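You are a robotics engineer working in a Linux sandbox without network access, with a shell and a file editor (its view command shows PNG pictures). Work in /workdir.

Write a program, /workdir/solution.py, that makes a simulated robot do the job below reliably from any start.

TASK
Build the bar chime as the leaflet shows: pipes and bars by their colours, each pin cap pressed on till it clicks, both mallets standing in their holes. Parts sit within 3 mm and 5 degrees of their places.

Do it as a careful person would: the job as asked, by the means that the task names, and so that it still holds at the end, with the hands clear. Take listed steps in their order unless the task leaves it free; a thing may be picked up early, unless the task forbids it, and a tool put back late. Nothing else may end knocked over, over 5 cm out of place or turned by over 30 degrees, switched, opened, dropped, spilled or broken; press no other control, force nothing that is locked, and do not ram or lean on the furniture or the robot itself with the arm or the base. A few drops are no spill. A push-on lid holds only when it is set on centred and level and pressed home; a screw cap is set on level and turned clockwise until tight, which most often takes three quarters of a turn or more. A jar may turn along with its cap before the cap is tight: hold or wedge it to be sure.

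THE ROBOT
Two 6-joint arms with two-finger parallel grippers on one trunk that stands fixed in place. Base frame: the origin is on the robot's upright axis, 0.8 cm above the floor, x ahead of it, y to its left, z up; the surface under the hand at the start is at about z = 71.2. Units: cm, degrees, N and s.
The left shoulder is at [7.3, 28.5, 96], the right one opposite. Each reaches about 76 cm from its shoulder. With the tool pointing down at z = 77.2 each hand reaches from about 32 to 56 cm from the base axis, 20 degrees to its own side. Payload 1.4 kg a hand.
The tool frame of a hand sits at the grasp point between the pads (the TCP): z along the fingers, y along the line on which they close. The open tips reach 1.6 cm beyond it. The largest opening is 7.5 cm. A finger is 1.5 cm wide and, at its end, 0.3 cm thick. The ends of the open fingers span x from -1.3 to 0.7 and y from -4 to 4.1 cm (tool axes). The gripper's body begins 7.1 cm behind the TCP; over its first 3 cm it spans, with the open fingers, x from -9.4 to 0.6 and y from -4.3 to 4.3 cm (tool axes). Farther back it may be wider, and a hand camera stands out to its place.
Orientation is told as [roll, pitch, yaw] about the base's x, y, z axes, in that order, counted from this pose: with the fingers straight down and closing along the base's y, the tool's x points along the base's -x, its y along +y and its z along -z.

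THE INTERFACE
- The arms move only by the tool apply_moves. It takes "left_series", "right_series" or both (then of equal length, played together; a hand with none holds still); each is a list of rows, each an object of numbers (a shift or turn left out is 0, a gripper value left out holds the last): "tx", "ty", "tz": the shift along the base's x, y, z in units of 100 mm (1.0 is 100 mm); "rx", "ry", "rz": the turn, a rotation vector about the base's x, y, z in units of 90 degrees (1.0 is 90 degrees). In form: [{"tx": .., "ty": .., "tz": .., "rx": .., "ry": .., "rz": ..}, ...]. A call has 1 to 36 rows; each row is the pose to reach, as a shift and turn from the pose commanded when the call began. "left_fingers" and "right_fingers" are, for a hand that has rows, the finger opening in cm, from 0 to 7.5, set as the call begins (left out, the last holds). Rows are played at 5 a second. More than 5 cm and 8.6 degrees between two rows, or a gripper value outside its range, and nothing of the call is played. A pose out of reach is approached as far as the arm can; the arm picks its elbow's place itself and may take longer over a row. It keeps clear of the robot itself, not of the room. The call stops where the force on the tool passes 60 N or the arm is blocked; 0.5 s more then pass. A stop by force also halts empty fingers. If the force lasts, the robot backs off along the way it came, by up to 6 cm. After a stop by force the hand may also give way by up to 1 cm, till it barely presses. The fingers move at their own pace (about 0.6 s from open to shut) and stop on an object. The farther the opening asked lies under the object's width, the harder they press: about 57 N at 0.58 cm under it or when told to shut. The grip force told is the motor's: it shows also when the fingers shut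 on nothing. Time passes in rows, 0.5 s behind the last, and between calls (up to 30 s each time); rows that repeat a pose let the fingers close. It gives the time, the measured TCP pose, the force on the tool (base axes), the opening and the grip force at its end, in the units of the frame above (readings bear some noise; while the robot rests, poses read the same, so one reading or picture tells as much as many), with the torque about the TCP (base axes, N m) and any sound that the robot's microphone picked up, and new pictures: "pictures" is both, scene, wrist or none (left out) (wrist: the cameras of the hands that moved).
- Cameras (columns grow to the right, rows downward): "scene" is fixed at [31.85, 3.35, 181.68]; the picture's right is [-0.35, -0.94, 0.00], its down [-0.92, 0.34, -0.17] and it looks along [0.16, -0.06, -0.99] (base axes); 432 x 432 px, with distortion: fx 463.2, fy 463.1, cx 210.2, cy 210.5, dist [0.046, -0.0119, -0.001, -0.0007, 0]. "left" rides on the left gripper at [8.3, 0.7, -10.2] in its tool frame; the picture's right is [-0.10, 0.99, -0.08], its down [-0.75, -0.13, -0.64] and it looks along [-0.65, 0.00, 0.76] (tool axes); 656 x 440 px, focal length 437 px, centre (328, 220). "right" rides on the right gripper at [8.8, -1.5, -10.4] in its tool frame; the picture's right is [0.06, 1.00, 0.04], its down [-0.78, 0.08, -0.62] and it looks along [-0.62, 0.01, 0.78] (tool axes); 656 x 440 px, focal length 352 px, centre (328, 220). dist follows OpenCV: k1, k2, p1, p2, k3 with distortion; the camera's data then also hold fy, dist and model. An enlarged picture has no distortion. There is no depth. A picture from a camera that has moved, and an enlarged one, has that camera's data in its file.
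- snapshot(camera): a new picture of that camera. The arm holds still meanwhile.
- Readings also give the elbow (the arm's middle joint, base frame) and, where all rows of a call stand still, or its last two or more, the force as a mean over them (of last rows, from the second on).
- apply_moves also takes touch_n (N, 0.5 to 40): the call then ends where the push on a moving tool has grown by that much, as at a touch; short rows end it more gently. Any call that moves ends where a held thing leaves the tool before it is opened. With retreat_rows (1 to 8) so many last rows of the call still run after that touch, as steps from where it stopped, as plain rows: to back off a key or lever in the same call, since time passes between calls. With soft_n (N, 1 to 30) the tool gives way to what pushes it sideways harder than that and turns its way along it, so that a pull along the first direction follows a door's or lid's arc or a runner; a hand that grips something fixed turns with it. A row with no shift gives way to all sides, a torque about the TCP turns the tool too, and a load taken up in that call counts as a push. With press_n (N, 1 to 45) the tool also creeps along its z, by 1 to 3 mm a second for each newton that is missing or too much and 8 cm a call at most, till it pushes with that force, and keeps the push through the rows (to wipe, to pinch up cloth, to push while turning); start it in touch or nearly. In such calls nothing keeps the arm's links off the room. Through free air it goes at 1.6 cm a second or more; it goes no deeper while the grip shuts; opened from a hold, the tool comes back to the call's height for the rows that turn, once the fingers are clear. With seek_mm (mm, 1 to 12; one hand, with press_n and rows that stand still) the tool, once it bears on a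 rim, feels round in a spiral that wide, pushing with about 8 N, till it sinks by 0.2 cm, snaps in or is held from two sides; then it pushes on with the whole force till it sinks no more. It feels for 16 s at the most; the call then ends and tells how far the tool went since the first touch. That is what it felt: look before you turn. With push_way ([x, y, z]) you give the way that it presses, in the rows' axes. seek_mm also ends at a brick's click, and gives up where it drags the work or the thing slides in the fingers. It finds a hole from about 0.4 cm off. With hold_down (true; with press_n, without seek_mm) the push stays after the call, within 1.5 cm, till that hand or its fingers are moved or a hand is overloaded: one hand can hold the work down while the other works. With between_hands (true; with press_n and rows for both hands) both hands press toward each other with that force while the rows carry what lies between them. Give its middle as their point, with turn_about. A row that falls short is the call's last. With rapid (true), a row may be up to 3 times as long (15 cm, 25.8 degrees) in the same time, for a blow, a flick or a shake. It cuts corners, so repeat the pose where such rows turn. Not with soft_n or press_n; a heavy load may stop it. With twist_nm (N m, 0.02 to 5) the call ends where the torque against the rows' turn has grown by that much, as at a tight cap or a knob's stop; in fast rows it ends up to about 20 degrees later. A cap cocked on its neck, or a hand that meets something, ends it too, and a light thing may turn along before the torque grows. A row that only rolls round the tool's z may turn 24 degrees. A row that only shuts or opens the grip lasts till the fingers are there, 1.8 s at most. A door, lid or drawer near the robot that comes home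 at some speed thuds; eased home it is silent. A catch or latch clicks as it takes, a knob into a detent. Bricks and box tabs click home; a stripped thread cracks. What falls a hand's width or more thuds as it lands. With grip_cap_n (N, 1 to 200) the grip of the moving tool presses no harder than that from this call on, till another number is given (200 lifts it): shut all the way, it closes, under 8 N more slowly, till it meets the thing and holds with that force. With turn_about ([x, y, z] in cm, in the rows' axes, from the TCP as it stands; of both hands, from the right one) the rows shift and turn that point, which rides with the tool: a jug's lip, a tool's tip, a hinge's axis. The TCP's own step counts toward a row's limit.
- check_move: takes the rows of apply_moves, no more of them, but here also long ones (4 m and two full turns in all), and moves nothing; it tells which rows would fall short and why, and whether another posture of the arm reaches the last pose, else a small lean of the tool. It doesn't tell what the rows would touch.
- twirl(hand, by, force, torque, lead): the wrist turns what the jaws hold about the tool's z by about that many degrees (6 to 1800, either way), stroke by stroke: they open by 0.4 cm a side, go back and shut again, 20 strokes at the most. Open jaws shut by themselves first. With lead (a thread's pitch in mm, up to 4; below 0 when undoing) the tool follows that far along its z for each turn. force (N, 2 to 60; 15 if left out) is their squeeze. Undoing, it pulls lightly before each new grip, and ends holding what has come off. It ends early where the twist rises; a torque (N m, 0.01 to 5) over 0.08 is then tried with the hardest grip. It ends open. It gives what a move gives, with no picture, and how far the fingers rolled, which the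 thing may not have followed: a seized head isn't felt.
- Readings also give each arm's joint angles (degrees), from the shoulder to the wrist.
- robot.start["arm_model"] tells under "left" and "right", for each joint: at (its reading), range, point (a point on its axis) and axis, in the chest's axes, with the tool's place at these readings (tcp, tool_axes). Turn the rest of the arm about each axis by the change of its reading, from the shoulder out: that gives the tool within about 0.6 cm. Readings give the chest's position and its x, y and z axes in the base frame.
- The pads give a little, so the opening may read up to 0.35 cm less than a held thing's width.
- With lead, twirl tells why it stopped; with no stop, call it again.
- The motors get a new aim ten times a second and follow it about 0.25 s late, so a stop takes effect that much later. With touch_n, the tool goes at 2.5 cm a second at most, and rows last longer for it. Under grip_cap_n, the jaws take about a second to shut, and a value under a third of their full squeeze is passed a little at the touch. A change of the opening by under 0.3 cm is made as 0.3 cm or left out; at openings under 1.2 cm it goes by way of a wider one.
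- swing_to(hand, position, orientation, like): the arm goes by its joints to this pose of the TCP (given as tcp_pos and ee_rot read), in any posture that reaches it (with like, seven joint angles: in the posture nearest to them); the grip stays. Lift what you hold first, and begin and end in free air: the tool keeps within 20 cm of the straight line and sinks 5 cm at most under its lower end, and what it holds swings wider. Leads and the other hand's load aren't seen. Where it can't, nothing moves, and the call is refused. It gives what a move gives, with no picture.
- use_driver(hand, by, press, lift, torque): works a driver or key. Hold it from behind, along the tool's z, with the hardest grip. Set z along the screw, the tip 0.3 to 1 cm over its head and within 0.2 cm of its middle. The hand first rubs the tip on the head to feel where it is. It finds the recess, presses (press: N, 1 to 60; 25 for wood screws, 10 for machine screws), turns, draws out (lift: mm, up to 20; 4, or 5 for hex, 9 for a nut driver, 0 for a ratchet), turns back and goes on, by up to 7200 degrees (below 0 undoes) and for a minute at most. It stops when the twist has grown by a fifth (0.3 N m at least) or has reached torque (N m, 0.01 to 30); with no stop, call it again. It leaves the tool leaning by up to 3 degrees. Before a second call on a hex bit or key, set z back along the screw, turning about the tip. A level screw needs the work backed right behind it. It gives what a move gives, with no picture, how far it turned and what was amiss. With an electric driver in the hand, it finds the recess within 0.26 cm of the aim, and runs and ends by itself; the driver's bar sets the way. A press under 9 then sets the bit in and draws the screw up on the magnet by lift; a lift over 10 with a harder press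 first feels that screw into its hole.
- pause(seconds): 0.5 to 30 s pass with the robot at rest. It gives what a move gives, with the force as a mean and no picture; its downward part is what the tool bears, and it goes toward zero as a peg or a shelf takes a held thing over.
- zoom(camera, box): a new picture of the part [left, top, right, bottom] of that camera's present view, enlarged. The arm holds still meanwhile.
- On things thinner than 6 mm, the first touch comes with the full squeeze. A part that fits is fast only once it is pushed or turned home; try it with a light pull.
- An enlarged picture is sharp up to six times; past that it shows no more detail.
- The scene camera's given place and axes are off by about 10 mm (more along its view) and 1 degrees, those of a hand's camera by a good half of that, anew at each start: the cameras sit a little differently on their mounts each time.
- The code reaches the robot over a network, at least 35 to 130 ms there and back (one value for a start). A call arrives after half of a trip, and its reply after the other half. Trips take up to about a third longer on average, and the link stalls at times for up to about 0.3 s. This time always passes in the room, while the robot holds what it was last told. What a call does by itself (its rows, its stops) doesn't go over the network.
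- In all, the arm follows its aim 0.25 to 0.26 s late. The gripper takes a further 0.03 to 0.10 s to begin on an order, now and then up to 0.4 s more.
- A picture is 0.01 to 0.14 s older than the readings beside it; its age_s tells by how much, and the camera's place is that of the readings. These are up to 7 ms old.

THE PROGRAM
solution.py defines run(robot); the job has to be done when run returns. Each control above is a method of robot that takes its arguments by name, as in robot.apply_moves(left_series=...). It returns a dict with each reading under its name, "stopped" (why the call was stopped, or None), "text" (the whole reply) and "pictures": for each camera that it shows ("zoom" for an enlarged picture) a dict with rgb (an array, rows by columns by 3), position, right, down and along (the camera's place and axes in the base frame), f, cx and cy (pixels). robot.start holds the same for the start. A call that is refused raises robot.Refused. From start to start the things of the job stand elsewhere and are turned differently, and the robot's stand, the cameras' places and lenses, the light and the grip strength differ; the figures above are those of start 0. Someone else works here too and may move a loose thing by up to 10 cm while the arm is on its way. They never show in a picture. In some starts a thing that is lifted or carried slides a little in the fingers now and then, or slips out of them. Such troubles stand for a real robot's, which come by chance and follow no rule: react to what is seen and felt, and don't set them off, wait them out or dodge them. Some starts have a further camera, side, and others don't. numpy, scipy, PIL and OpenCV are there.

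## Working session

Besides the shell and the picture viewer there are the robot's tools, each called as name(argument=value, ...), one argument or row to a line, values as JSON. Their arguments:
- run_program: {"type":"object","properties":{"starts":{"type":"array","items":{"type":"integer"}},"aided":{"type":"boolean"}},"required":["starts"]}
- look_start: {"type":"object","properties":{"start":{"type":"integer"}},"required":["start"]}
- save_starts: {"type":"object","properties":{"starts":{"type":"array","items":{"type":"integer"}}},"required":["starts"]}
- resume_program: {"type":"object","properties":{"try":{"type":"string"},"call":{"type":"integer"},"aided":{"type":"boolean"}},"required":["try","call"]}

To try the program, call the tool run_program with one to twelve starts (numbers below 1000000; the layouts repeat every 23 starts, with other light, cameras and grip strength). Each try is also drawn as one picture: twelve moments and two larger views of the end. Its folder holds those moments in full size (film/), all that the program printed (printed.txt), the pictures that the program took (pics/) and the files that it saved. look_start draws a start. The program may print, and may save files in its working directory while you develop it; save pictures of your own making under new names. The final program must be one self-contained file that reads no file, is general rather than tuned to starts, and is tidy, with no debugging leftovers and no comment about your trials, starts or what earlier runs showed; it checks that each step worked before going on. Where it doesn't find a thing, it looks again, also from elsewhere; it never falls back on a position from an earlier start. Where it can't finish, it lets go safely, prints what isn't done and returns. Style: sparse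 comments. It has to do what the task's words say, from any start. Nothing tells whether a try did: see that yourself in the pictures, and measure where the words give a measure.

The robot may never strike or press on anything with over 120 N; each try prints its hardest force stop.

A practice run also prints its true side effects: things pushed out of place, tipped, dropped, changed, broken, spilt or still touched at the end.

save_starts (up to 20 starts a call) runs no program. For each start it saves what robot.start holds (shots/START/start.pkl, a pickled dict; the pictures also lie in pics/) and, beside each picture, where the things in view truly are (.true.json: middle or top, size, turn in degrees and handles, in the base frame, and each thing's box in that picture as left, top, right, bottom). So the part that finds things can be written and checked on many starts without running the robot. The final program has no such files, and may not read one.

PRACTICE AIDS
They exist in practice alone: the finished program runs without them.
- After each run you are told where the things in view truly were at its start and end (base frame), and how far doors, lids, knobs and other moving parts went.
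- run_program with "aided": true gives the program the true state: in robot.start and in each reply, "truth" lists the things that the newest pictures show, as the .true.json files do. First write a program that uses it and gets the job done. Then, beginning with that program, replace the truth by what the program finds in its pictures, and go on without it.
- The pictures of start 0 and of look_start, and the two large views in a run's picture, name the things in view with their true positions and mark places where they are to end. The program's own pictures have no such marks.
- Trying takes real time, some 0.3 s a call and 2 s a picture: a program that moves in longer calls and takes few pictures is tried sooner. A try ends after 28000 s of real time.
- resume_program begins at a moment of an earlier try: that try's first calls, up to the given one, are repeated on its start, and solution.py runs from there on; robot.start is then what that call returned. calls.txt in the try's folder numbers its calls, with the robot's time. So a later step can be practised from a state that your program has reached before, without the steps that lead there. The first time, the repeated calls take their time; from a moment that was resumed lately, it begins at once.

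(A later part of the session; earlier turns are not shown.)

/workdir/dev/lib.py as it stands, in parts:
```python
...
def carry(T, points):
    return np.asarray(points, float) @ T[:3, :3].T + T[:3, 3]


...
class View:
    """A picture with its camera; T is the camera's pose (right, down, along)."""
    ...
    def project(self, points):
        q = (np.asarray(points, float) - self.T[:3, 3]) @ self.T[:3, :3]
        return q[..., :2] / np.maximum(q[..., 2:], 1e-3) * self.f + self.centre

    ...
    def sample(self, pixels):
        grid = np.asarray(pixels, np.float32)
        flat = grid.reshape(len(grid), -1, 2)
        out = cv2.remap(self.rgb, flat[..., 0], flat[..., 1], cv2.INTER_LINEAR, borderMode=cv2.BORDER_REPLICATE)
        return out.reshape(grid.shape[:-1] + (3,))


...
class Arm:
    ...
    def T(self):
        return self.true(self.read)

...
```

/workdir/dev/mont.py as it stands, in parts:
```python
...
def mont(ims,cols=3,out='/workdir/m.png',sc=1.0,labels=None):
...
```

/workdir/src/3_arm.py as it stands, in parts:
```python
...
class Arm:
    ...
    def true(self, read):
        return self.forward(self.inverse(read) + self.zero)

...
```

run_program(
  starts=[0,1,2,3,4,5,6,7,8,9,10,11],
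)

```text
start 0: the program ran to its end; ended at 91 s after 71 calls; force stops 0; side effects: none; picture: runs/007_start0/film.png
truly, at the start (base frame, cm): red collared pipe middle [51.0, -21.6, 76.2], turned 129.0 degrees; red tone bar middle [36.2, 27.7, 73.9], turned -77.0 degrees; orange collared pipe middle [44.9, -17.2, 75.8], turned 15.0 degrees; orange tone bar middle [33.6, 38.5, 73.9], turned -77.0 degrees; yellow collared pipe middle [52.0, -26.5, 75.4], turned -105.0 degrees; yellow tone bar middle [37.5, 22.3, 73.9], turned -77.0 degrees; green collared pipe middle [44.3, -24.9, 74.9], turned 45.0 degrees; green tone bar middle [34.9, 33.1, 73.9], turned -77.0 degrees; blue collared pipe middle [57.3, -32.7, 74.7], turned -78.0 degrees; blue tone bar middle [41.0, 1.9, 73.9], turned -164.0 degrees; purple collared pipe middle [48.1, -32.6, 74.3], turned 22.0 degrees; purple tone bar middle [36.0, 1.3, 73.9], turned -167.0 degrees; chime mallet middle [59.6, -17.4, 81.2], turned -77.0 degrees; chime mallet middle [61.6, -26.0, 81.2], turned -77.0 degrees; pin cap middle [33.4, -15.8, 71.9], turned 47.0 degrees; pin cap middle [41.0, -18.4, 73.2], turned -14.0 degrees
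truly, at the end (base frame, cm): red collared pipe middle [51.0, -21.6, 76.2], turned 129.0 degrees; red tone bar middle [36.2, 27.7, 73.9], turned -77.0 degrees; orange collared pipe middle [44.9, -17.2, 75.8], turned 15.0 degrees; orange tone bar middle [33.6, 38.5, 73.9], turned -77.0 degrees; yellow collared pipe middle [52.0, -26.5, 75.4], turned -105.0 degrees; yellow tone bar middle [37.5, 22.3, 73.9], turned -77.0 degrees; green collared pipe middle [44.3, -24.9, 74.9], turned 45.0 degrees; green tone bar middle [34.9, 33.1, 73.9], turned -77.0 degrees; blue collared pipe middle [57.3, -32.7, 74.7], turned -78.0 degrees; blue tone bar middle [41.0, 1.9, 73.9], turned -164.0 degrees; purple collared pipe middle [48.1, -32.6, 74.3], turned 22.0 degrees; purple tone bar middle [36.0, 1.3, 73.9], turned -167.0 degrees; chime mallet middle [59.6, -17.4, 81.2], turned -77.0 degrees; chime mallet middle [61.6, -26.0, 81.2], turned -77.0 degrees; pin cap middle [38.3, -32.7, 71.9], turned -78.0 degrees; pin cap middle [43.3, -31.7, 73.2], turned 102.0 degrees
0.76 [55.77  4.47 80.6 ] [ 0.  0. 16.]
71.11061453819275

start 1: the program ran to its end; ended at 65 s after 55 calls; force stops 0; side effects: none; picture: runs/007_start1/film.png
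truly, at the start (base frame, cm): red collared pipe middle [46.1, -18.8, 76.3], turned 72.0 degrees; red tone bar middle [42.0, 34.2, 73.9], turned -90.0 degrees; orange collared pipe middle [49.1, -28.6, 75.8], turned -24.0 degrees; orange tone bar middle [42.0, 45.7, 73.9], turned -90.0 degrees; yellow collared pipe middle [52.8, -11.3, 75.4], turned 1.0 degrees; yellow tone bar middle [41.9, 28.5, 73.9], turned -90.0 degrees; green collared pipe middle [39.9, -21.3, 74.9], turned 30.0 degrees; green tone bar middle [42.0, 40.0, 73.9], turned -90.0 degrees; blue collared pipe middle [43.5, -24.2, 74.7], turned -110.0 degrees; blue tone bar middle [40.9, 6.4, 73.9], turned 180.0 degrees; purple collared pipe middle [45.9, -7.6, 74.3], turned -105.0 degrees; purple tone bar middle [35.7, 7.2, 73.9], turned 176.0 degrees; chime mallet middle [54.6, -16.9, 81.4], turned -90.0 degrees; chime mallet middle [54.6, -25.7, 81.4], turned -90.0 degrees; pin cap middle [30.4, -4.1, 71.8], turned -16.0 degrees; pin cap middle [35.5, -6.1, 73.2], turned 59.0 degrees
truly, at the end (base frame, cm): red collared pipe middle [46.1, -18.8, 76.3], turned 72.0 degrees; red tone bar middle [42.0, 34.2, 73.9], turned -90.0 degrees; orange collared pipe middle [49.1, -28.6, 75.8], turned -24.0 degrees; orange tone bar middle [42.0, 45.7, 73.9], turned -90.0 degrees; yellow collared pipe middle [52.8, -11.3, 75.4], turned 1.0 degrees; yellow tone bar middle [41.9, 28.5, 73.9], turned -90.0 degrees; green collared pipe middle [39.9, -21.3, 74.9], turned 30.0 degrees; green tone bar middle [42.0, 40.0, 73.9], turned -90.0 degrees; blue collared pipe middle [43.5, -24.2, 74.7], turned -110.0 degrees; blue tone bar middle [40.9, 6.4, 73.9], turned 180.0 degrees; purple collared pipe middle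 [45.9, -7.6, 74.3], turned -105.0 degrees; purple tone bar middle [35.7, 7.2, 73.9], turned 176.0 degrees; chime mallet middle [54.6, -16.9, 81.4], turned -90.0 degrees; chime mallet middle [54.6, -25.7, 81.4], turned -90.0 degrees; pin cap middle [30.4, -4.1, 71.8], turned -16.0 degrees; pin cap middle [35.5, -6.1, 73.2], turned 59.0 degrees
0.66 [54.2  6.5 80.6] [0. 0. 0.]
54.875651121139526

start 2: the program ran to its end; ended at 67 s after 55 calls; force stops 0; side effects: none; picture: runs/007_start2/film.png
truly, at the start (base frame, cm): red collared pipe middle [51.0, -33.5, 77.2], turned -75.0 degrees; red tone bar middle [48.3, 30.1, 74.9], turned -98.0 degrees; orange collared pipe middle [48.4, -17.2, 76.8], turned -75.0 degrees; orange tone bar middle [50.0, 41.0, 74.9], turned -98.0 degrees; yellow collared pipe middle [38.9, -30.7, 76.4], turned -25.0 degrees; yellow tone bar middle [47.5, 24.7, 74.9], turned -98.0 degrees; green collared pipe middle [42.7, -24.7, 76.0], turned -130.0 degrees; green tone bar middle [49.2, 35.5, 74.9], turned -98.0 degrees; blue collared pipe middle [43.3, -10.0, 75.7], turned -106.0 degrees; blue tone bar middle [43.2, 4.6, 74.9], turned 164.0 degrees; purple collared pipe middle [39.6, -19.8, 75.3], turned -47.0 degrees; purple tone bar middle [39.4, 8.0, 74.9], turned 169.0 degrees; chime mallet middle [53.3, -20.3, 82.1], turned -98.0 degrees; chime mallet middle [52.1, -28.7, 82.1], turned -98.0 degrees; pin cap middle [36.4, -5.6, 74.3], turned -174.0 degrees; pin cap middle [28.1, -11.0, 72.9], turned 131.0 degrees
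truly, at the end (base frame, cm): red collared pipe middle [51.0, -33.5, 77.2], turned -75.0 degrees; red tone bar middle [48.3, 30.1, 74.9], turned -98.0 degrees; orange collared pipe middle [48.4, -17.2, 76.8], turned -75.0 degrees; orange tone bar middle [50.0, 41.0, 74.9], turned -98.0 degrees; yellow collared pipe middle [38.9, -30.7, 76.4], turned -25.0 degrees; yellow tone bar middle [47.5, 24.7, 74.9], turned -98.0 degrees; green collared pipe middle [42.7, -24.7, 76.0], turned -130.0 degrees; green tone bar middle [49.2, 35.5, 74.9], turned -98.0 degrees; blue collared pipe middle [43.3, -10.0, 75.7], turned -106.0 degrees; blue tone bar middle [43.2, 4.6, 74.9], turned 164.0 degrees; purple collared pipe middle [39.6, -19.8, 75.3], turned -47.0 degrees; purple tone bar middle [39.4, 8.0, 74.9], turned 169.0 degrees; chime mallet middle [53.3, -20.3, 82.1], turned -98.0 degrees; chime mallet middle [52.1, -28.7, 82.1], turned -98.0 degrees; pin cap middle [36.4, -5.6, 74.3], turned -174.0 degrees; pin cap middle [28.1, -11.0, 72.9], turned 131.0 degrees
0.77 [57.05  1.28 80.6 ] [ 0.  0. -8.]
stop out of reach
55.81057167053223

start 3: the program ran to its end; ended at 62 s after 55 calls; force stops 0; side effects: none; picture: runs/007_start3/film.png
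truly, at the start (base frame, cm): red collared pipe middle [47.5, -22.8, 76.2], turned 5.0 degrees; red tone bar middle [40.6, 38.3, 73.9], turned -86.0 degrees; orange collared pipe middle [52.1, -18.2, 75.8], turned -79.0 degrees; orange tone bar middle [39.9, 49.2, 73.9], turned -86.0 degrees; yellow collared pipe middle [48.6, -5.8, 75.4], turned 173.0 degrees; yellow tone bar middle [40.9, 32.9, 73.9], turned -86.0 degrees; green collared pipe middle [43.5, -11.0, 74.9], turned 53.0 degrees; green tone bar middle [40.2, 43.7, 73.9], turned -86.0 degrees; blue collared pipe middle [43.3, -21.7, 74.7], turned -120.0 degrees; blue tone bar middle [35.0, 10.2, 73.7], turned -158.0 degrees; purple collared pipe middle [41.1, -6.5, 74.3], turned 119.0 degrees; purple tone bar middle [41.1, 15.4, 73.9], turned -158.0 degrees; chime mallet middle [55.9, -9.3, 81.0], turned -86.0 degrees; chime mallet middle [56.4, -17.4, 81.0], turned -86.0 degrees; pin cap middle [34.1, 2.6, 73.3], turned -18.0 degrees; pin cap middle [33.2, -9.5, 72.0], turned 139.0 degrees
truly, at the end (base frame, cm): red collared pipe middle [47.5, -22.8, 76.2], turned 5.0 degrees; red tone bar middle [40.6, 38.3, 73.9], turned -86.0 degrees; orange collared pipe middle [52.1, -18.2, 75.8], turned -79.0 degrees; orange tone bar middle [39.9, 49.2, 73.9], turned -86.0 degrees; yellow collared pipe middle [48.6, -5.8, 75.4], turned 173.0 degrees; yellow tone bar middle [40.9, 32.9, 73.9], turned -86.0 degrees; green collared pipe middle [43.5, -11.0, 74.9], turned 53.0 degrees; green tone bar middle [40.2, 43.7, 73.9], turned -86.0 degrees; blue collared pipe middle [43.3, -21.7, 74.7], turned -120.0 degrees; blue tone bar middle [35.0, 10.2, 73.7], turned -158.0 degrees; purple collared pipe middle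 [41.1, -6.5, 74.3], turned 119.0 degrees; purple tone bar middle [41.1, 15.4, 73.9], turned -158.0 degrees; chime mallet middle [55.9, -9.3, 81.0], turned -86.0 degrees; chime mallet middle [56.4, -17.4, 81.0], turned -86.0 degrees; pin cap middle [34.1, 2.6, 73.3], turned -18.0 degrees; pin cap middle [33.2, -9.5, 72.0], turned 139.0 degrees
0.75 [53.82 14.89 80.6 ] [0. 0. 4.]
56.335259199142456

start 4: the program ran to its end; ended at 65 s after 55 calls; force stops 0; side effects: none; picture: runs/007_start4/film.png
truly, at the start (base frame, cm): red collared pipe middle [45.9, -22.7, 76.5], turned 28.0 degrees; red tone bar middle [35.1, 30.1, 74.2], turned -75.0 degrees; orange collared pipe middle [45.3, -15.1, 76.1], turned -167.0 degrees; orange tone bar middle [32.3, 40.6, 74.2], turned -75.0 degrees; yellow collared pipe middle [54.0, -18.3, 75.7], turned 143.0 degrees; yellow tone bar middle [36.5, 24.8, 74.2], turned -75.0 degrees; green collared pipe middle [49.8, -15.8, 75.2], turned -9.0 degrees; green tone bar middle [33.7, 35.3, 74.2], turned -75.0 degrees; blue collared pipe middle [55.8, -29.8, 75.0], turned 52.0 degrees; blue tone bar middle [34.7, 4.7, 74.2], turned -159.0 degrees; purple collared pipe middle [50.2, -26.5, 74.6], turned 167.0 degrees; purple tone bar middle [41.3, 4.6, 74.2], turned 13.0 degrees; chime mallet middle [59.4, -13.8, 81.3], turned -75.0 degrees; chime mallet middle [61.6, -22.1, 81.4], turned -75.0 degrees; pin cap middle [29.8, -10.1, 72.2], turned 108.0 degrees; pin cap middle [36.1, -18.7, 72.2], turned -139.0 degrees
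truly, at the end (base frame, cm): red collared pipe middle [45.9, -22.7, 76.5], turned 28.0 degrees; red tone bar middle [35.1, 30.1, 74.2], turned -75.0 degrees; orange collared pipe middle [45.3, -15.1, 76.1], turned -167.0 degrees; orange tone bar middle [32.3, 40.6, 74.2], turned -75.0 degrees; yellow collared pipe middle [54.0, -18.3, 75.7], turned 143.0 degrees; yellow tone bar middle [36.5, 24.8, 74.2], turned -75.0 degrees; green collared pipe middle [49.8, -15.8, 75.2], turned -9.0 degrees; green tone bar middle [33.7, 35.3, 74.2], turned -75.0 degrees; blue collared pipe middle [55.8, -29.8, 75.0], turned 52.0 degrees; blue tone bar middle [34.7, 4.7, 74.2], turned -159.0 degrees; purple collared pipe middle [50.2, -26.5, 74.6], turned 167.0 degrees; purple tone bar middle [41.3, 4.6, 74.2], turned 13.0 degrees; chime mallet middle [59.4, -13.8, 81.3], turned -75.0 degrees; chime mallet middle [61.6, -22.1, 81.4], turned -75.0 degrees; pin cap middle [29.8, -10.1, 72.2], turned 108.0 degrees; pin cap middle [36.1, -18.7, 72.2], turned -139.0 degrees
0.82 [52.26  9.08 80.6 ] [ 0.  0. 16.]
52.990143060684204

start 5: the program ran to its end; ended at 64 s after 55 calls; force stops 0; side effects: none; picture: runs/007_start5/film.png
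truly, at the start (base frame, cm): red collared pipe middle [54.6, -23.3, 77.5], turned 68.0 degrees; red tone bar middle [36.6, 30.2, 75.0], turned -78.0 degrees; orange collared pipe middle [61.6, -32.2, 77.0], turned -154.0 degrees; orange tone bar middle [34.2, 41.5, 75.0], turned -78.0 degrees; yellow collared pipe middle [52.5, -12.7, 76.6], turned -77.0 degrees; yellow tone bar middle [37.8, 24.5, 75.0], turned -78.0 degrees; green collared pipe middle [48.5, -24.4, 76.1], turned 9.0 degrees; green tone bar middle [35.4, 35.8, 75.0], turned -78.0 degrees; blue collared pipe middle [48.9, -16.4, 75.8], turned 96.0 degrees; blue tone bar middle [34.6, 0.5, 75.0], turned 19.0 degrees; purple collared pipe middle [50.1, -32.4, 75.4], turned -100.0 degrees; purple tone bar middle [39.3, 3.3, 75.0], turned -161.0 degrees; chime mallet middle [60.0, -17.9, 82.7], turned -78.0 degrees; chime mallet middle [61.9, -26.7, 82.7], turned -78.0 degrees; pin cap middle [36.3, -13.4, 74.3], turned 176.0 degrees; pin cap middle [40.7, -16.0, 74.3], turned 170.0 degrees
truly, at the end (base frame, cm): red collared pipe middle [54.6, -23.3, 77.5], turned 68.0 degrees; red tone bar middle [36.6, 30.2, 75.0], turned -78.0 degrees; orange collared pipe middle [61.6, -32.2, 77.0], turned -154.0 degrees; orange tone bar middle [34.2, 41.5, 75.0], turned -78.0 degrees; yellow collared pipe middle [52.5, -12.7, 76.6], turned -77.0 degrees; yellow tone bar middle [37.8, 24.5, 75.0], turned -78.0 degrees; green collared pipe middle [48.5, -24.4, 76.1], turned 9.0 degrees; green tone bar middle [35.4, 35.8, 75.0], turned -78.0 degrees; blue collared pipe middle [48.9, -16.4, 75.8], turned 96.0 degrees; blue tone bar middle [34.6, 0.5, 75.0], turned 19.0 degrees; purple collared pipe middle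 [50.1, -32.4, 75.4], turned -100.0 degrees; purple tone bar middle [39.3, 3.3, 75.0], turned -161.0 degrees; chime mallet middle [60.0, -17.9, 82.7], turned -78.0 degrees; chime mallet middle [61.9, -26.7, 82.7], turned -78.0 degrees; pin cap middle [36.3, -13.4, 74.3], turned 176.0 degrees; pin cap middle [40.7, -16.0, 74.3], turned 170.0 degrees
0.61 [57.15  7.44 80.6 ] [ 0.  0. 12.]
51.99501991271973

start 6: the program ran to its end; ended at 62 s after 55 calls; force stops 0; side effects: none; picture: runs/007_start6/film.png
truly, at the start (base frame, cm): red collared pipe middle [44.2, 4.8, 78.1], turned 146.0 degrees; red tone bar middle [22.4, 42.9, 75.7], turned -57.0 degrees; orange collared pipe middle [54.5, -10.2, 77.7], turned -59.0 degrees; orange tone bar middle [16.2, 52.4, 75.7], turned -57.0 degrees; yellow collared pipe middle [51.3, 8.8, 77.3], turned -8.0 degrees; yellow tone bar middle [25.5, 38.2, 75.7], turned -57.0 degrees; green collared pipe middle [57.6, -2.8, 76.8], turned 152.0 degrees; green tone bar middle [19.3, 47.7, 75.7], turned -57.0 degrees; blue collared pipe middle [63.2, -7.6, 76.5], turned -30.0 degrees; blue tone bar middle [36.3, 19.2, 75.7], turned -140.0 degrees; purple collared pipe middle [49.2, -2.2, 76.1], turned 115.0 degrees; purple tone bar middle [29.5, 19.3, 75.7], turned -152.0 degrees; chime mallet middle [60.7, 7.6, 83.1], turned -57.0 degrees; chime mallet middle [65.5, 0.3, 83.1], turned -57.0 degrees; pin cap middle [33.6, 1.4, 73.7], turned 154.0 degrees; pin cap middle [37.2, -1.5, 73.7], turned -53.0 degrees
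truly, at the end (base frame, cm): red collared pipe middle [44.2, 4.8, 78.1], turned 146.0 degrees; red tone bar middle [22.4, 42.9, 75.7], turned -57.0 degrees; orange collared pipe middle [54.5, -10.2, 77.7], turned -59.0 degrees; orange tone bar middle [16.2, 52.4, 75.7], turned -57.0 degrees; yellow collared pipe middle [51.3, 8.8, 77.3], turned -8.0 degrees; yellow tone bar middle [25.5, 38.2, 75.7], turned -57.0 degrees; green collared pipe middle [57.6, -2.8, 76.8], turned 152.0 degrees; green tone bar middle [19.3, 47.7, 75.7], turned -57.0 degrees; blue collared pipe middle [63.2, -7.6, 76.5], turned -30.0 degrees; blue tone bar middle [36.3, 19.2, 75.7], turned -140.0 degrees; purple collared pipe middle [49.2, -2.2, 76.1], turned 115.0 degrees; purple tone bar middle [29.5, 19.3, 75.7], turned -152.0 degrees; chime mallet middle [60.7, 7.6, 83.1], turned -57.0 degrees; chime mallet middle [65.5, 0.3, 83.1], turned -57.0 degrees; pin cap middle [33.6, 1.4, 73.7], turned 154.0 degrees; pin cap middle [37.2, -1.5, 73.7], turned -53.0 degrees
0.6 [47.65 29.71 80.6 ] [ 0.  0. 32.]
stop out of reach
51.50882625579834

start 7: the program ran to its end; ended at 63 s after 55 calls; force stops 0; side effects: none; picture: runs/007_start7/film.png
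truly, at the start (base frame, cm): red collared pipe middle [52.8, -11.0, 77.0], turned -163.0 degrees; red tone bar middle [33.6, 51.4, 74.5], turned -79.0 degrees; orange collared pipe middle [50.5, -2.4, 76.5], turned -158.0 degrees; orange tone bar middle [31.3, 62.7, 74.5], turned -79.0 degrees; yellow collared pipe middle [52.0, 8.9, 76.1], turned 103.0 degrees; yellow tone bar middle [34.7, 45.8, 74.5], turned -79.0 degrees; green collared pipe middle [44.8, -11.5, 75.6], turned -165.0 degrees; green tone bar middle [32.4, 57.1, 74.5], turned -79.0 degrees; blue collared pipe middle [44.0, -4.8, 75.3], turned 59.0 degrees; blue tone bar middle [38.3, 25.1, 74.5], turned -169.0 degrees; purple collared pipe middle [43.4, 6.9, 74.9], turned 74.0 degrees; purple tone bar middle [33.1, 25.1, 74.5], turned -175.0 degrees; chime mallet middle [56.3, 3.3, 82.1], turned -79.0 degrees; chime mallet middle [58.0, -5.4, 82.1], turned -79.0 degrees; pin cap middle [33.8, 6.1, 73.8], turned 16.0 degrees; pin cap middle [30.1, 4.2, 72.4], turned -51.0 degrees
truly, at the end (base frame, cm): red collared pipe middle [52.8, -11.0, 77.0], turned -163.0 degrees; red tone bar middle [33.6, 51.4, 74.5], turned -79.0 degrees; orange collared pipe middle [50.5, -2.4, 76.5], turned -158.0 degrees; orange tone bar middle [31.3, 62.7, 74.5], turned -79.0 degrees; yellow collared pipe middle [52.0, 8.9, 76.1], turned 103.0 degrees; yellow tone bar middle [34.7, 45.8, 74.5], turned -79.0 degrees; green collared pipe middle [44.8, -11.5, 75.6], turned -165.0 degrees; green tone bar middle [32.4, 57.1, 74.5], turned -79.0 degrees; blue collared pipe middle [44.0, -4.8, 75.3], turned 59.0 degrees; blue tone bar middle [38.3, 25.1, 74.5], turned -169.0 degrees; purple collared pipe middle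 [43.4, 6.9, 74.9], turned 74.0 degrees; purple tone bar middle [33.1, 25.1, 74.5], turned -175.0 degrees; chime mallet middle [56.3, 3.3, 82.1], turned -79.0 degrees; chime mallet middle [58.0, -5.4, 82.1], turned -79.0 degrees; pin cap middle [33.8, 6.1, 73.8], turned 16.0 degrees; pin cap middle [30.1, 4.2, 72.4], turned -51.0 degrees
0.62 [50.86 29.05 80.6 ] [0. 0. 8.]
51.590362310409546

start 8: the program ran to its end; ended at 64 s after 55 calls; force stops 0; side effects: none; picture: runs/007_start8/film.png
truly, at the start (base frame, cm): red collared pipe middle [49.1, -14.0, 76.3], turned -3.0 degrees; red tone bar middle [39.3, 32.4, 73.9], turned -86.0 degrees; orange collared pipe middle [49.9, -31.1, 75.8], turned 51.0 degrees; orange tone bar middle [38.6, 43.9, 73.9], turned -86.0 degrees; yellow collared pipe middle [43.5, -19.9, 75.4], turned 29.0 degrees; yellow tone bar middle [39.7, 26.7, 73.9], turned -86.0 degrees; green collared pipe middle [46.5, -24.5, 74.9], turned 117.0 degrees; green tone bar middle [38.9, 38.2, 73.9], turned -86.0 degrees; blue collared pipe middle [40.3, -17.1, 74.6], turned 85.0 degrees; blue tone bar middle [36.0, 5.1, 73.9], turned -173.0 degrees; purple collared pipe middle [43.4, -27.6, 74.2], turned -175.0 degrees; purple tone bar middle [40.2, 5.3, 73.9], turned -171.0 degrees; chime mallet middle [55.6, -18.2, 81.4], turned -86.0 degrees; chime mallet middle [56.2, -27.1, 81.4], turned -86.0 degrees; pin cap middle [30.2, -2.2, 71.7], turned -88.0 degrees; pin cap middle [34.6, -7.9, 73.2], turned -176.0 degrees
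truly, at the end (base frame, cm): red collared pipe middle [49.1, -14.0, 76.3], turned -3.0 degrees; red tone bar middle [39.3, 32.4, 73.9], turned -86.0 degrees; orange collared pipe middle [49.9, -31.1, 75.8], turned 51.0 degrees; orange tone bar middle [38.6, 43.9, 73.9], turned -86.0 degrees; yellow collared pipe middle [43.5, -19.9, 75.4], turned 29.0 degrees; yellow tone bar middle [39.7, 26.7, 73.9], turned -86.0 degrees; green collared pipe middle [46.5, -24.5, 74.9], turned 117.0 degrees; green tone bar middle [38.9, 38.2, 73.9], turned -86.0 degrees; blue collared pipe middle [40.3, -17.1, 74.6], turned 85.0 degrees; blue tone bar middle [36.0, 5.1, 73.9], turned -173.0 degrees; purple collared pipe middle [43.4, -27.6, 74.2], turned -175.0 degrees; purple tone bar middle [40.2, 5.3, 73.9], turned -171.0 degrees; chime mallet middle [55.6, -18.2, 81.4], turned -86.0 degrees; chime mallet middle [56.2, -27.1, 81.4], turned -86.0 degrees; pin cap middle [30.2, -2.2, 71.7], turned -88.0 degrees; pin cap middle [34.6, -7.9, 73.2], turned -176.0 degrees
0.76 [52.01  6.34 80.6 ] [0. 0. 4.]
51.1254346370697

start 9: the program ran to its end; ended at 62 s after 55 calls; force stops 0; side effects: none; picture: runs/007_start9/film.png
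truly, at the start (base frame, cm): red collared pipe middle [51.3, -17.0, 76.1], turned -140.0 degrees; red tone bar middle [36.9, 37.9, 73.8], turned -82.0 degrees; orange collared pipe middle [52.4, -10.7, 75.7], turned -14.0 degrees; orange tone bar middle [35.4, 48.8, 73.8], turned -82.0 degrees; yellow collared pipe middle [51.4, -21.7, 75.3], turned -78.0 degrees; yellow tone bar middle [37.7, 32.5, 73.8], turned -82.0 degrees; green collared pipe middle [43.8, -20.4, 74.8], turned -82.0 degrees; green tone bar middle [36.2, 43.4, 73.8], turned -82.0 degrees; blue collared pipe middle [39.0, -13.2, 74.6], turned -94.0 degrees; blue tone bar middle [40.0, 12.8, 73.8], turned -172.0 degrees; purple collared pipe middle [37.6, -3.2, 74.2], turned -119.0 degrees; purple tone bar middle [34.4, 12.0, 73.8], turned 8.0 degrees; chime mallet middle [55.9, -8.5, 81.0], turned -82.0 degrees; chime mallet middle [57.1, -17.3, 81.0], turned -82.0 degrees; pin cap middle [27.3, 1.4, 71.8], turned 144.0 degrees; pin cap middle [35.5, -5.9, 73.1], turned -105.0 degrees
truly, at the end (base frame, cm): red collared pipe middle [51.3, -17.0, 76.1], turned -140.0 degrees; red tone bar middle [36.9, 37.9, 73.8], turned -82.0 degrees; orange collared pipe middle [52.4, -10.7, 75.7], turned -14.0 degrees; orange tone bar middle [35.4, 48.8, 73.8], turned -82.0 degrees; yellow collared pipe middle [51.4, -21.7, 75.3], turned -78.0 degrees; yellow tone bar middle [37.7, 32.5, 73.8], turned -82.0 degrees; green collared pipe middle [43.8, -20.4, 74.8], turned -82.0 degrees; green tone bar middle [36.2, 43.4, 73.8], turned -82.0 degrees; blue collared pipe middle [39.0, -13.2, 74.6], turned -94.0 degrees; blue tone bar middle [40.0, 12.8, 73.8], turned -172.0 degrees; purple collared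 pipe middle [37.6, -3.2, 74.2], turned -119.0 degrees; purple tone bar middle [34.4, 12.0, 73.8], turned 8.0 degrees; chime mallet middle [55.9, -8.5, 81.0], turned -82.0 degrees; chime mallet middle [57.1, -17.3, 81.0], turned -82.0 degrees; pin cap middle [27.3, 1.4, 71.8], turned 144.0 degrees; pin cap middle [35.5, -5.9, 73.1], turned -105.0 degrees
0.73 [51.47 18.23 80.6 ] [0. 0. 8.]
49.55105185508728

start 10: the program ran to its end; ended at 65 s after 55 calls; force stops 0; side effects: none; picture: runs/007_start10/film.png
truly, at the start (base frame, cm): red collared pipe middle [48.6, -7.2, 77.0], turned 79.0 degrees; red tone bar middle [36.5, 38.7, 74.6], turned -85.0 degrees; orange collared pipe middle [45.4, -19.2, 76.5], turned 68.0 degrees; orange tone bar middle [35.5, 50.0, 74.6], turned -85.0 degrees; yellow collared pipe middle [39.2, -20.7, 76.1], turned -27.0 degrees; yellow tone bar middle [37.0, 33.1, 74.6], turned -85.0 degrees; green collared pipe middle [51.0, -22.9, 75.6], turned 102.0 degrees; green tone bar middle [36.0, 44.4, 74.6], turned -85.0 degrees; blue collared pipe middle [39.9, -15.3, 75.3], turned -92.0 degrees; blue tone bar middle [32.1, 9.1, 74.6], turned 13.0 degrees; purple collared pipe middle [37.0, -12.5, 75.0], turned 48.0 degrees; purple tone bar middle [38.3, 12.5, 74.6], turned 5.0 degrees; chime mallet middle [53.7, -10.6, 82.0], turned -85.0 degrees; chime mallet middle [54.5, -19.4, 82.0], turned -85.0 degrees; pin cap middle [27.5, 0.8, 72.5], turned 72.0 degrees; pin cap middle [28.4, -6.2, 72.5], turned -4.0 degrees
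truly, at the end (base frame, cm): red collared pipe middle [48.6, -7.2, 77.0], turned 79.0 degrees; red tone bar middle [36.5, 38.7, 74.6], turned -85.0 degrees; orange collared pipe middle [45.4, -19.2, 76.5], turned 68.0 degrees; orange tone bar middle [35.5, 50.0, 74.6], turned -85.0 degrees; yellow collared pipe middle [39.2, -20.7, 76.1], turned -27.0 degrees; yellow tone bar middle [37.0, 33.1, 74.6], turned -85.0 degrees; green collared pipe middle [51.0, -22.9, 75.6], turned 102.0 degrees; green tone bar middle [36.0, 44.4, 74.6], turned -85.0 degrees; blue collared pipe middle [39.9, -15.3, 75.3], turned -92.0 degrees; blue tone bar middle [32.1, 9.1, 74.6], turned 13.0 degrees; purple collared pipe middle [37.0, -12.5, 75.0], turned 48.0 degrees; purple tone bar middle [38.3, 12.5, 74.6], turned 5.0 degrees; chime mallet middle [53.7, -10.6, 82.0], turned -85.0 degrees; chime mallet middle [54.5, -19.4, 82.0], turned -85.0 degrees; pin cap middle [27.5, 0.8, 72.5], turned 72.0 degrees; pin cap middle [28.4, -6.2, 72.5], turned -4.0 degrees
0.66 [52.19 12.37 80.6 ] [0. 0. 4.]
54.46622633934021

start 11: the program ran to its end; ended at 62 s after 55 calls; force stops 0; side effects: none; picture: runs/007_start11/film.png
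truly, at the start (base frame, cm): red collared pipe middle [54.8, -7.4, 76.1], turned -67.0 degrees; red tone bar middle [27.4, 32.6, 73.8], turned -59.0 degrees; orange collared pipe middle [61.0, -12.4, 75.7], turned -17.0 degrees; orange tone bar middle [21.9, 41.9, 73.8], turned -59.0 degrees; yellow collared pipe middle [58.6, -18.5, 75.3], turned -115.0 degrees; yellow tone bar middle [30.2, 28.0, 73.8], turned -59.0 degrees; green collared pipe middle [47.7, -8.1, 74.9], turned 60.0 degrees; green tone bar middle [24.7, 37.3, 73.8], turned -59.0 degrees; blue collared pipe middle [54.3, -14.2, 74.6], turned 122.0 degrees; blue tone bar middle [38.3, 10.9, 73.8], turned -158.0 degrees; purple collared pipe middle [63.5, -15.7, 74.2], turned -102.0 degrees; purple tone bar middle [35.5, 5.6, 73.8], turned -158.0 degrees; chime mallet middle [62.6, -2.8, 80.9], turned -59.0 degrees; chime mallet middle [66.8, -10.0, 80.9], turned -59.0 degrees; pin cap middle [37.5, -10.4, 71.9], turned -145.0 degrees; pin cap middle [43.7, -11.4, 73.2], turned -177.0 degrees
truly, at the end (base frame, cm): red collared pipe middle [54.8, -7.4, 76.1], turned -67.0 degrees; red tone bar middle [27.4, 32.6, 73.8], turned -59.0 degrees; orange collared pipe middle [61.0, -12.4, 75.7], turned -17.0 degrees; orange tone bar middle [21.9, 41.9, 73.8], turned -59.0 degrees; yellow collared pipe middle [58.6, -18.5, 75.3], turned -115.0 degrees; yellow tone bar middle [30.2, 28.0, 73.8], turned -59.0 degrees; green collared pipe middle [47.7, -8.1, 74.9], turned 60.0 degrees; green tone bar middle [24.7, 37.3, 73.8], turned -59.0 degrees; blue collared pipe middle [54.3, -14.2, 74.6], turned 122.0 degrees; blue tone bar middle [38.3, 10.9, 73.8], turned -158.0 degrees; purple collared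 pipe middle [63.5, -15.7, 74.2], turned -102.0 degrees; purple tone bar middle [35.5, 5.6, 73.8], turned -158.0 degrees; chime mallet middle [62.6, -2.8, 80.9], turned -59.0 degrees; chime mallet middle [66.8, -10.0, 80.9], turned -59.0 degrees; pin cap middle [37.5, -10.4, 71.9], turned -145.0 degrees; pin cap middle [43.7, -11.4, 73.2], turned -177.0 degrees
0.71 [49.81 18.32 80.6 ] [ 0.  0. 32.]
52.302956342697144
```

```bash
cd /workdir; ls runs; df -h . | tail -1
```

```text
002_start1
003_start0
004_start0
005_start0
006_start0
007_start0
007_start1
007_start10
007_start11
007_start2
007_start3
007_start4
007_start5
007_start6
007_start7
007_start8
007_start9
/dev/vda        252G  1.9G   80G   3% /
```

```bash
cd /workdir
cd dev; cat > t7.py <<'E'
import pickle; from mont import mont
ims=[];lab=[]
for i in range(12):
    L=pickle.load(open(f'../runs/007_start{i}/log.pkl','rb'))
    ims.append(L[4]['pic']['rgb']); lab.append(i)
mont(ims,4,labels=lab)
L=pickle.load(open(f'../runs/007_start0/log.pkl','rb'))
print([(i,e['tag']) for i,e in enumerate(L)])
mont([e['pic']['rgb'] for e in L if e['tag']=='prof'],3,'/workdir/m2.png',sc=1.3)
E
python3 t7.py
```

```text
[(0, 'full'), (1, 'frame'), (2, 'tile'), (3, 'tile'), (4, 'tile'), (5, 'tile'), (6, 'tile'), (7, 'cal'), (8, 'cal'), (9, 'cal'), (10, 'cal'), (11, 'bars'), (12, 'barsz'), (13, 'fing'), (14, 'fing'), (15, 'cal'), (16, 'cal'), (17, 'cal'), (18, 'cal'), (19, 'caps'), (20, 'capsz'), (21, 'caps'), (22, 'capsz'), (23, 'pipes'), (24, 'pipesz'), (25, 'fing'), (26, 'fing'), (27, 'prof'), (28, 'prof'), (29, 'prof'), (30, 'prof'), (31, 'prof')]
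```

View /workdir/m.png

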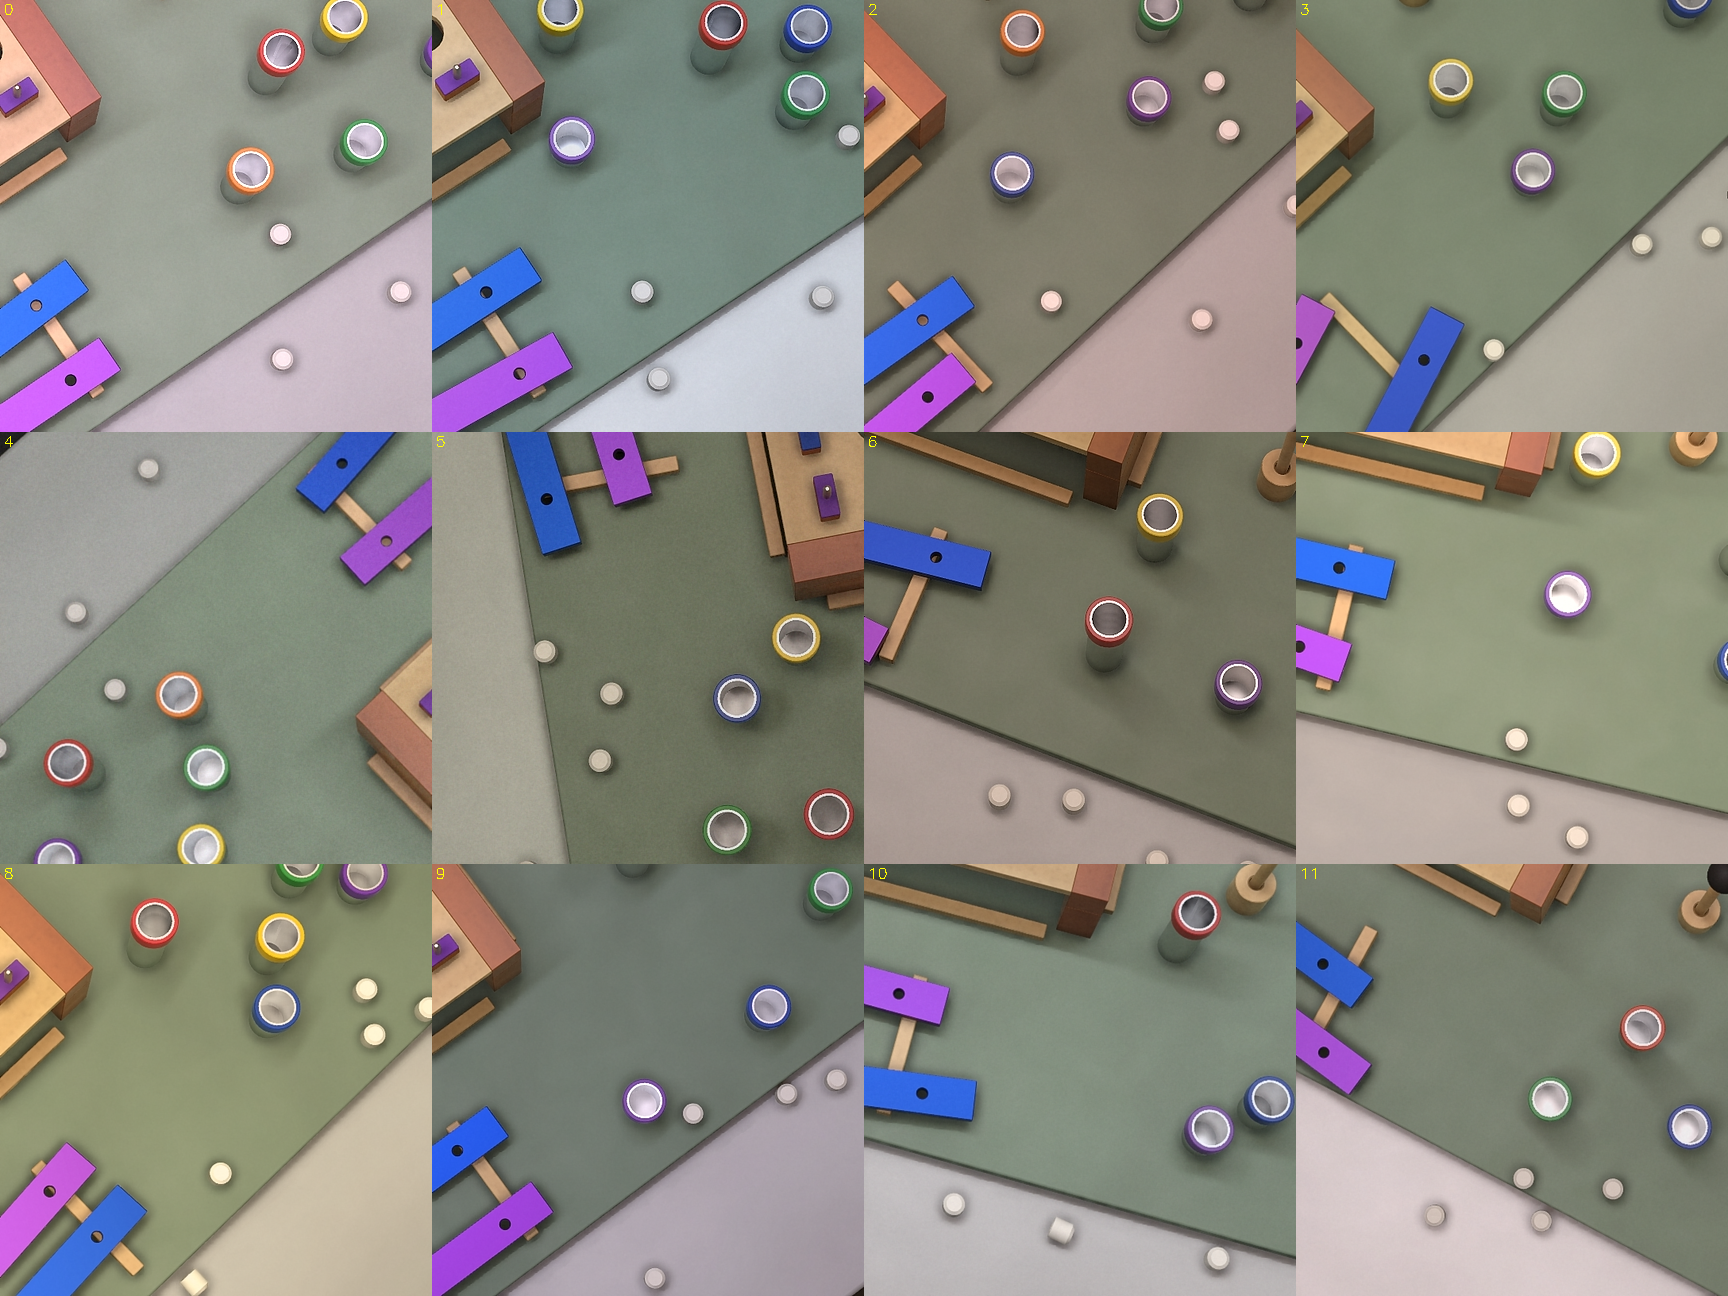

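View /workdir/m2.png

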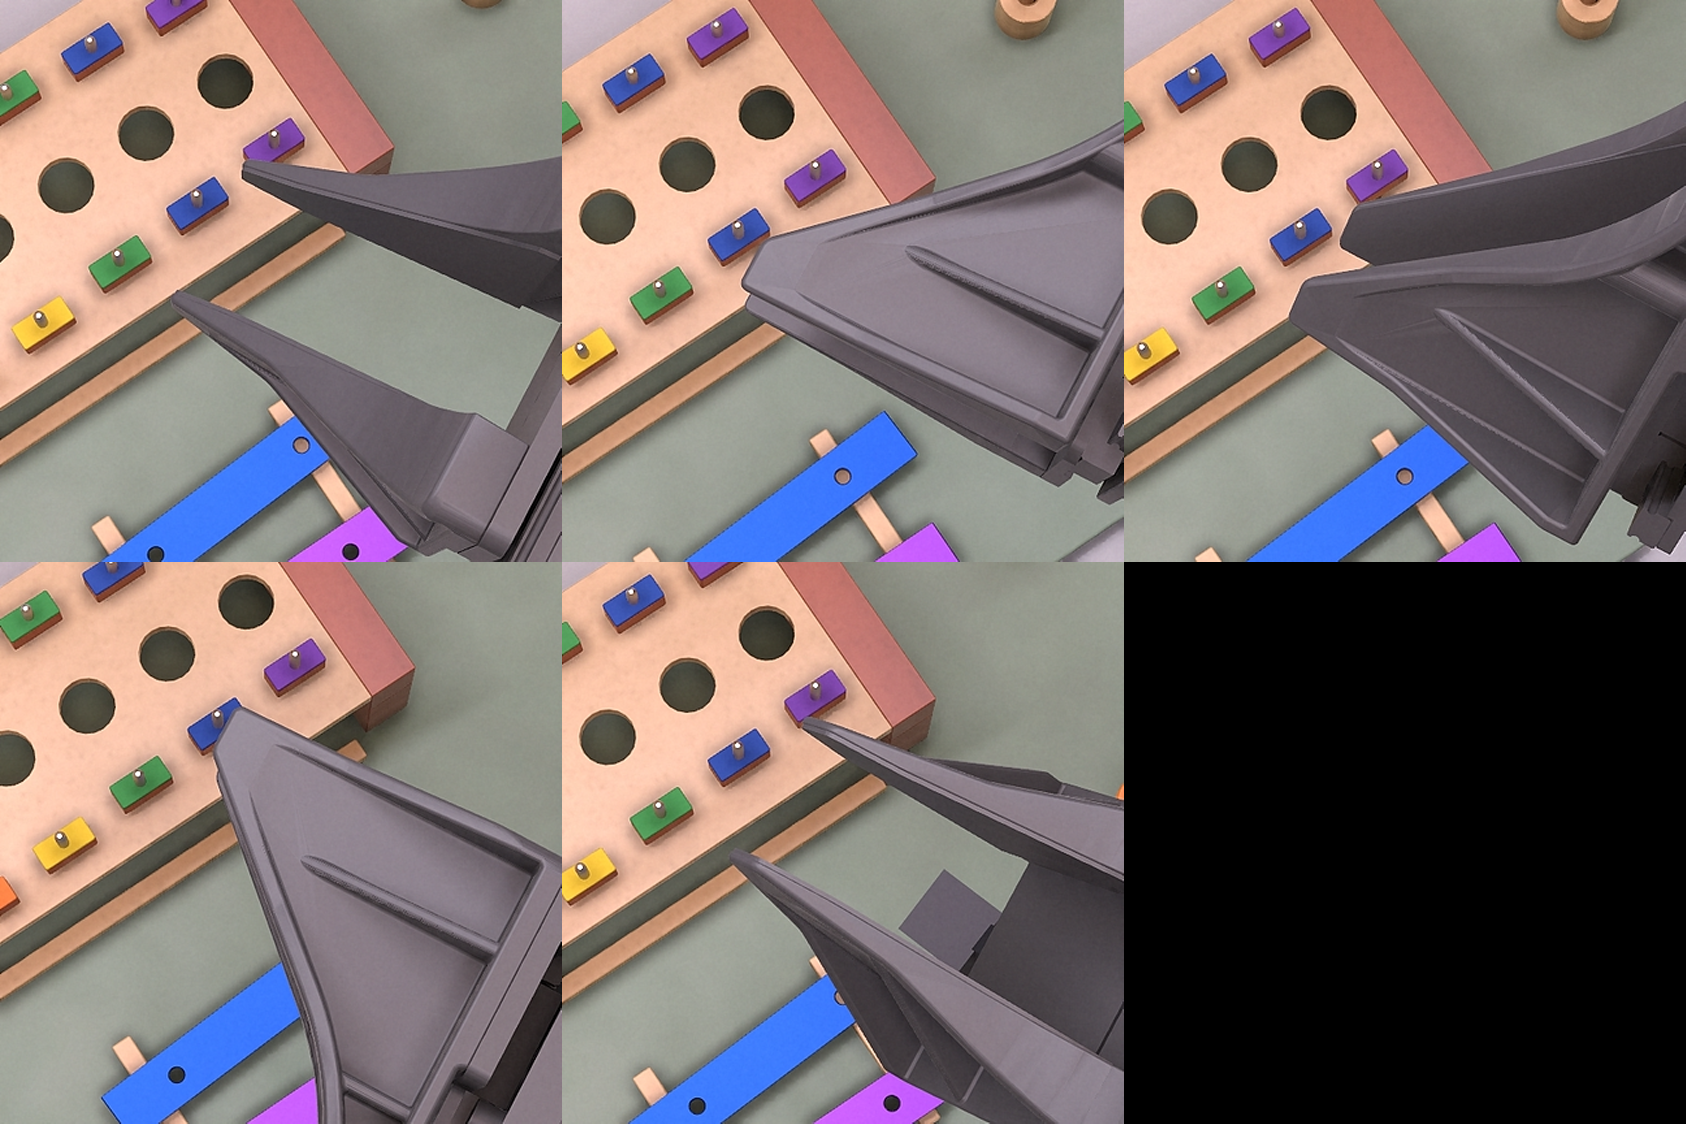

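```bash
cd /workdir/dev
cat > t8.py <<'E'
from lib import *; import pickle; from mont import mont
L=pickle.load(open(f'../runs/007_start0/log.pkl','rb'))
ims=[]
for i,ax,val in((28,0,1.6),(30,0,-1.6),(27,1,-0.3)):
    e=L[i]; v=View(e['pic']); T=e['read']
    a=np.arange(-10,3,.02) if ax==0 else np.arange(-6.5,6.5,.02); z=np.arange(-9,4,.02)
    A,Z=np.meshgrid(a,z); P=np.zeros(A.shape+(3,)); P[...,ax]=A; P[...,1-ax]=val*(np.sign(T[2,1])*np.sign(val) if ax==0 else 1); P[...,2]=Z
    im=v.sample(v.project(carry(T,P))).astype(np.uint8)
    im[::50,::3]=255; im[::3,(0 if ax==0 else 25)::50]=255
    ims.append(im)
mont(ims+[L[k]['pic']['rgb'] for k in (13,25,26)],3)
E
python3 t8.py
```

```text
(no output)
```

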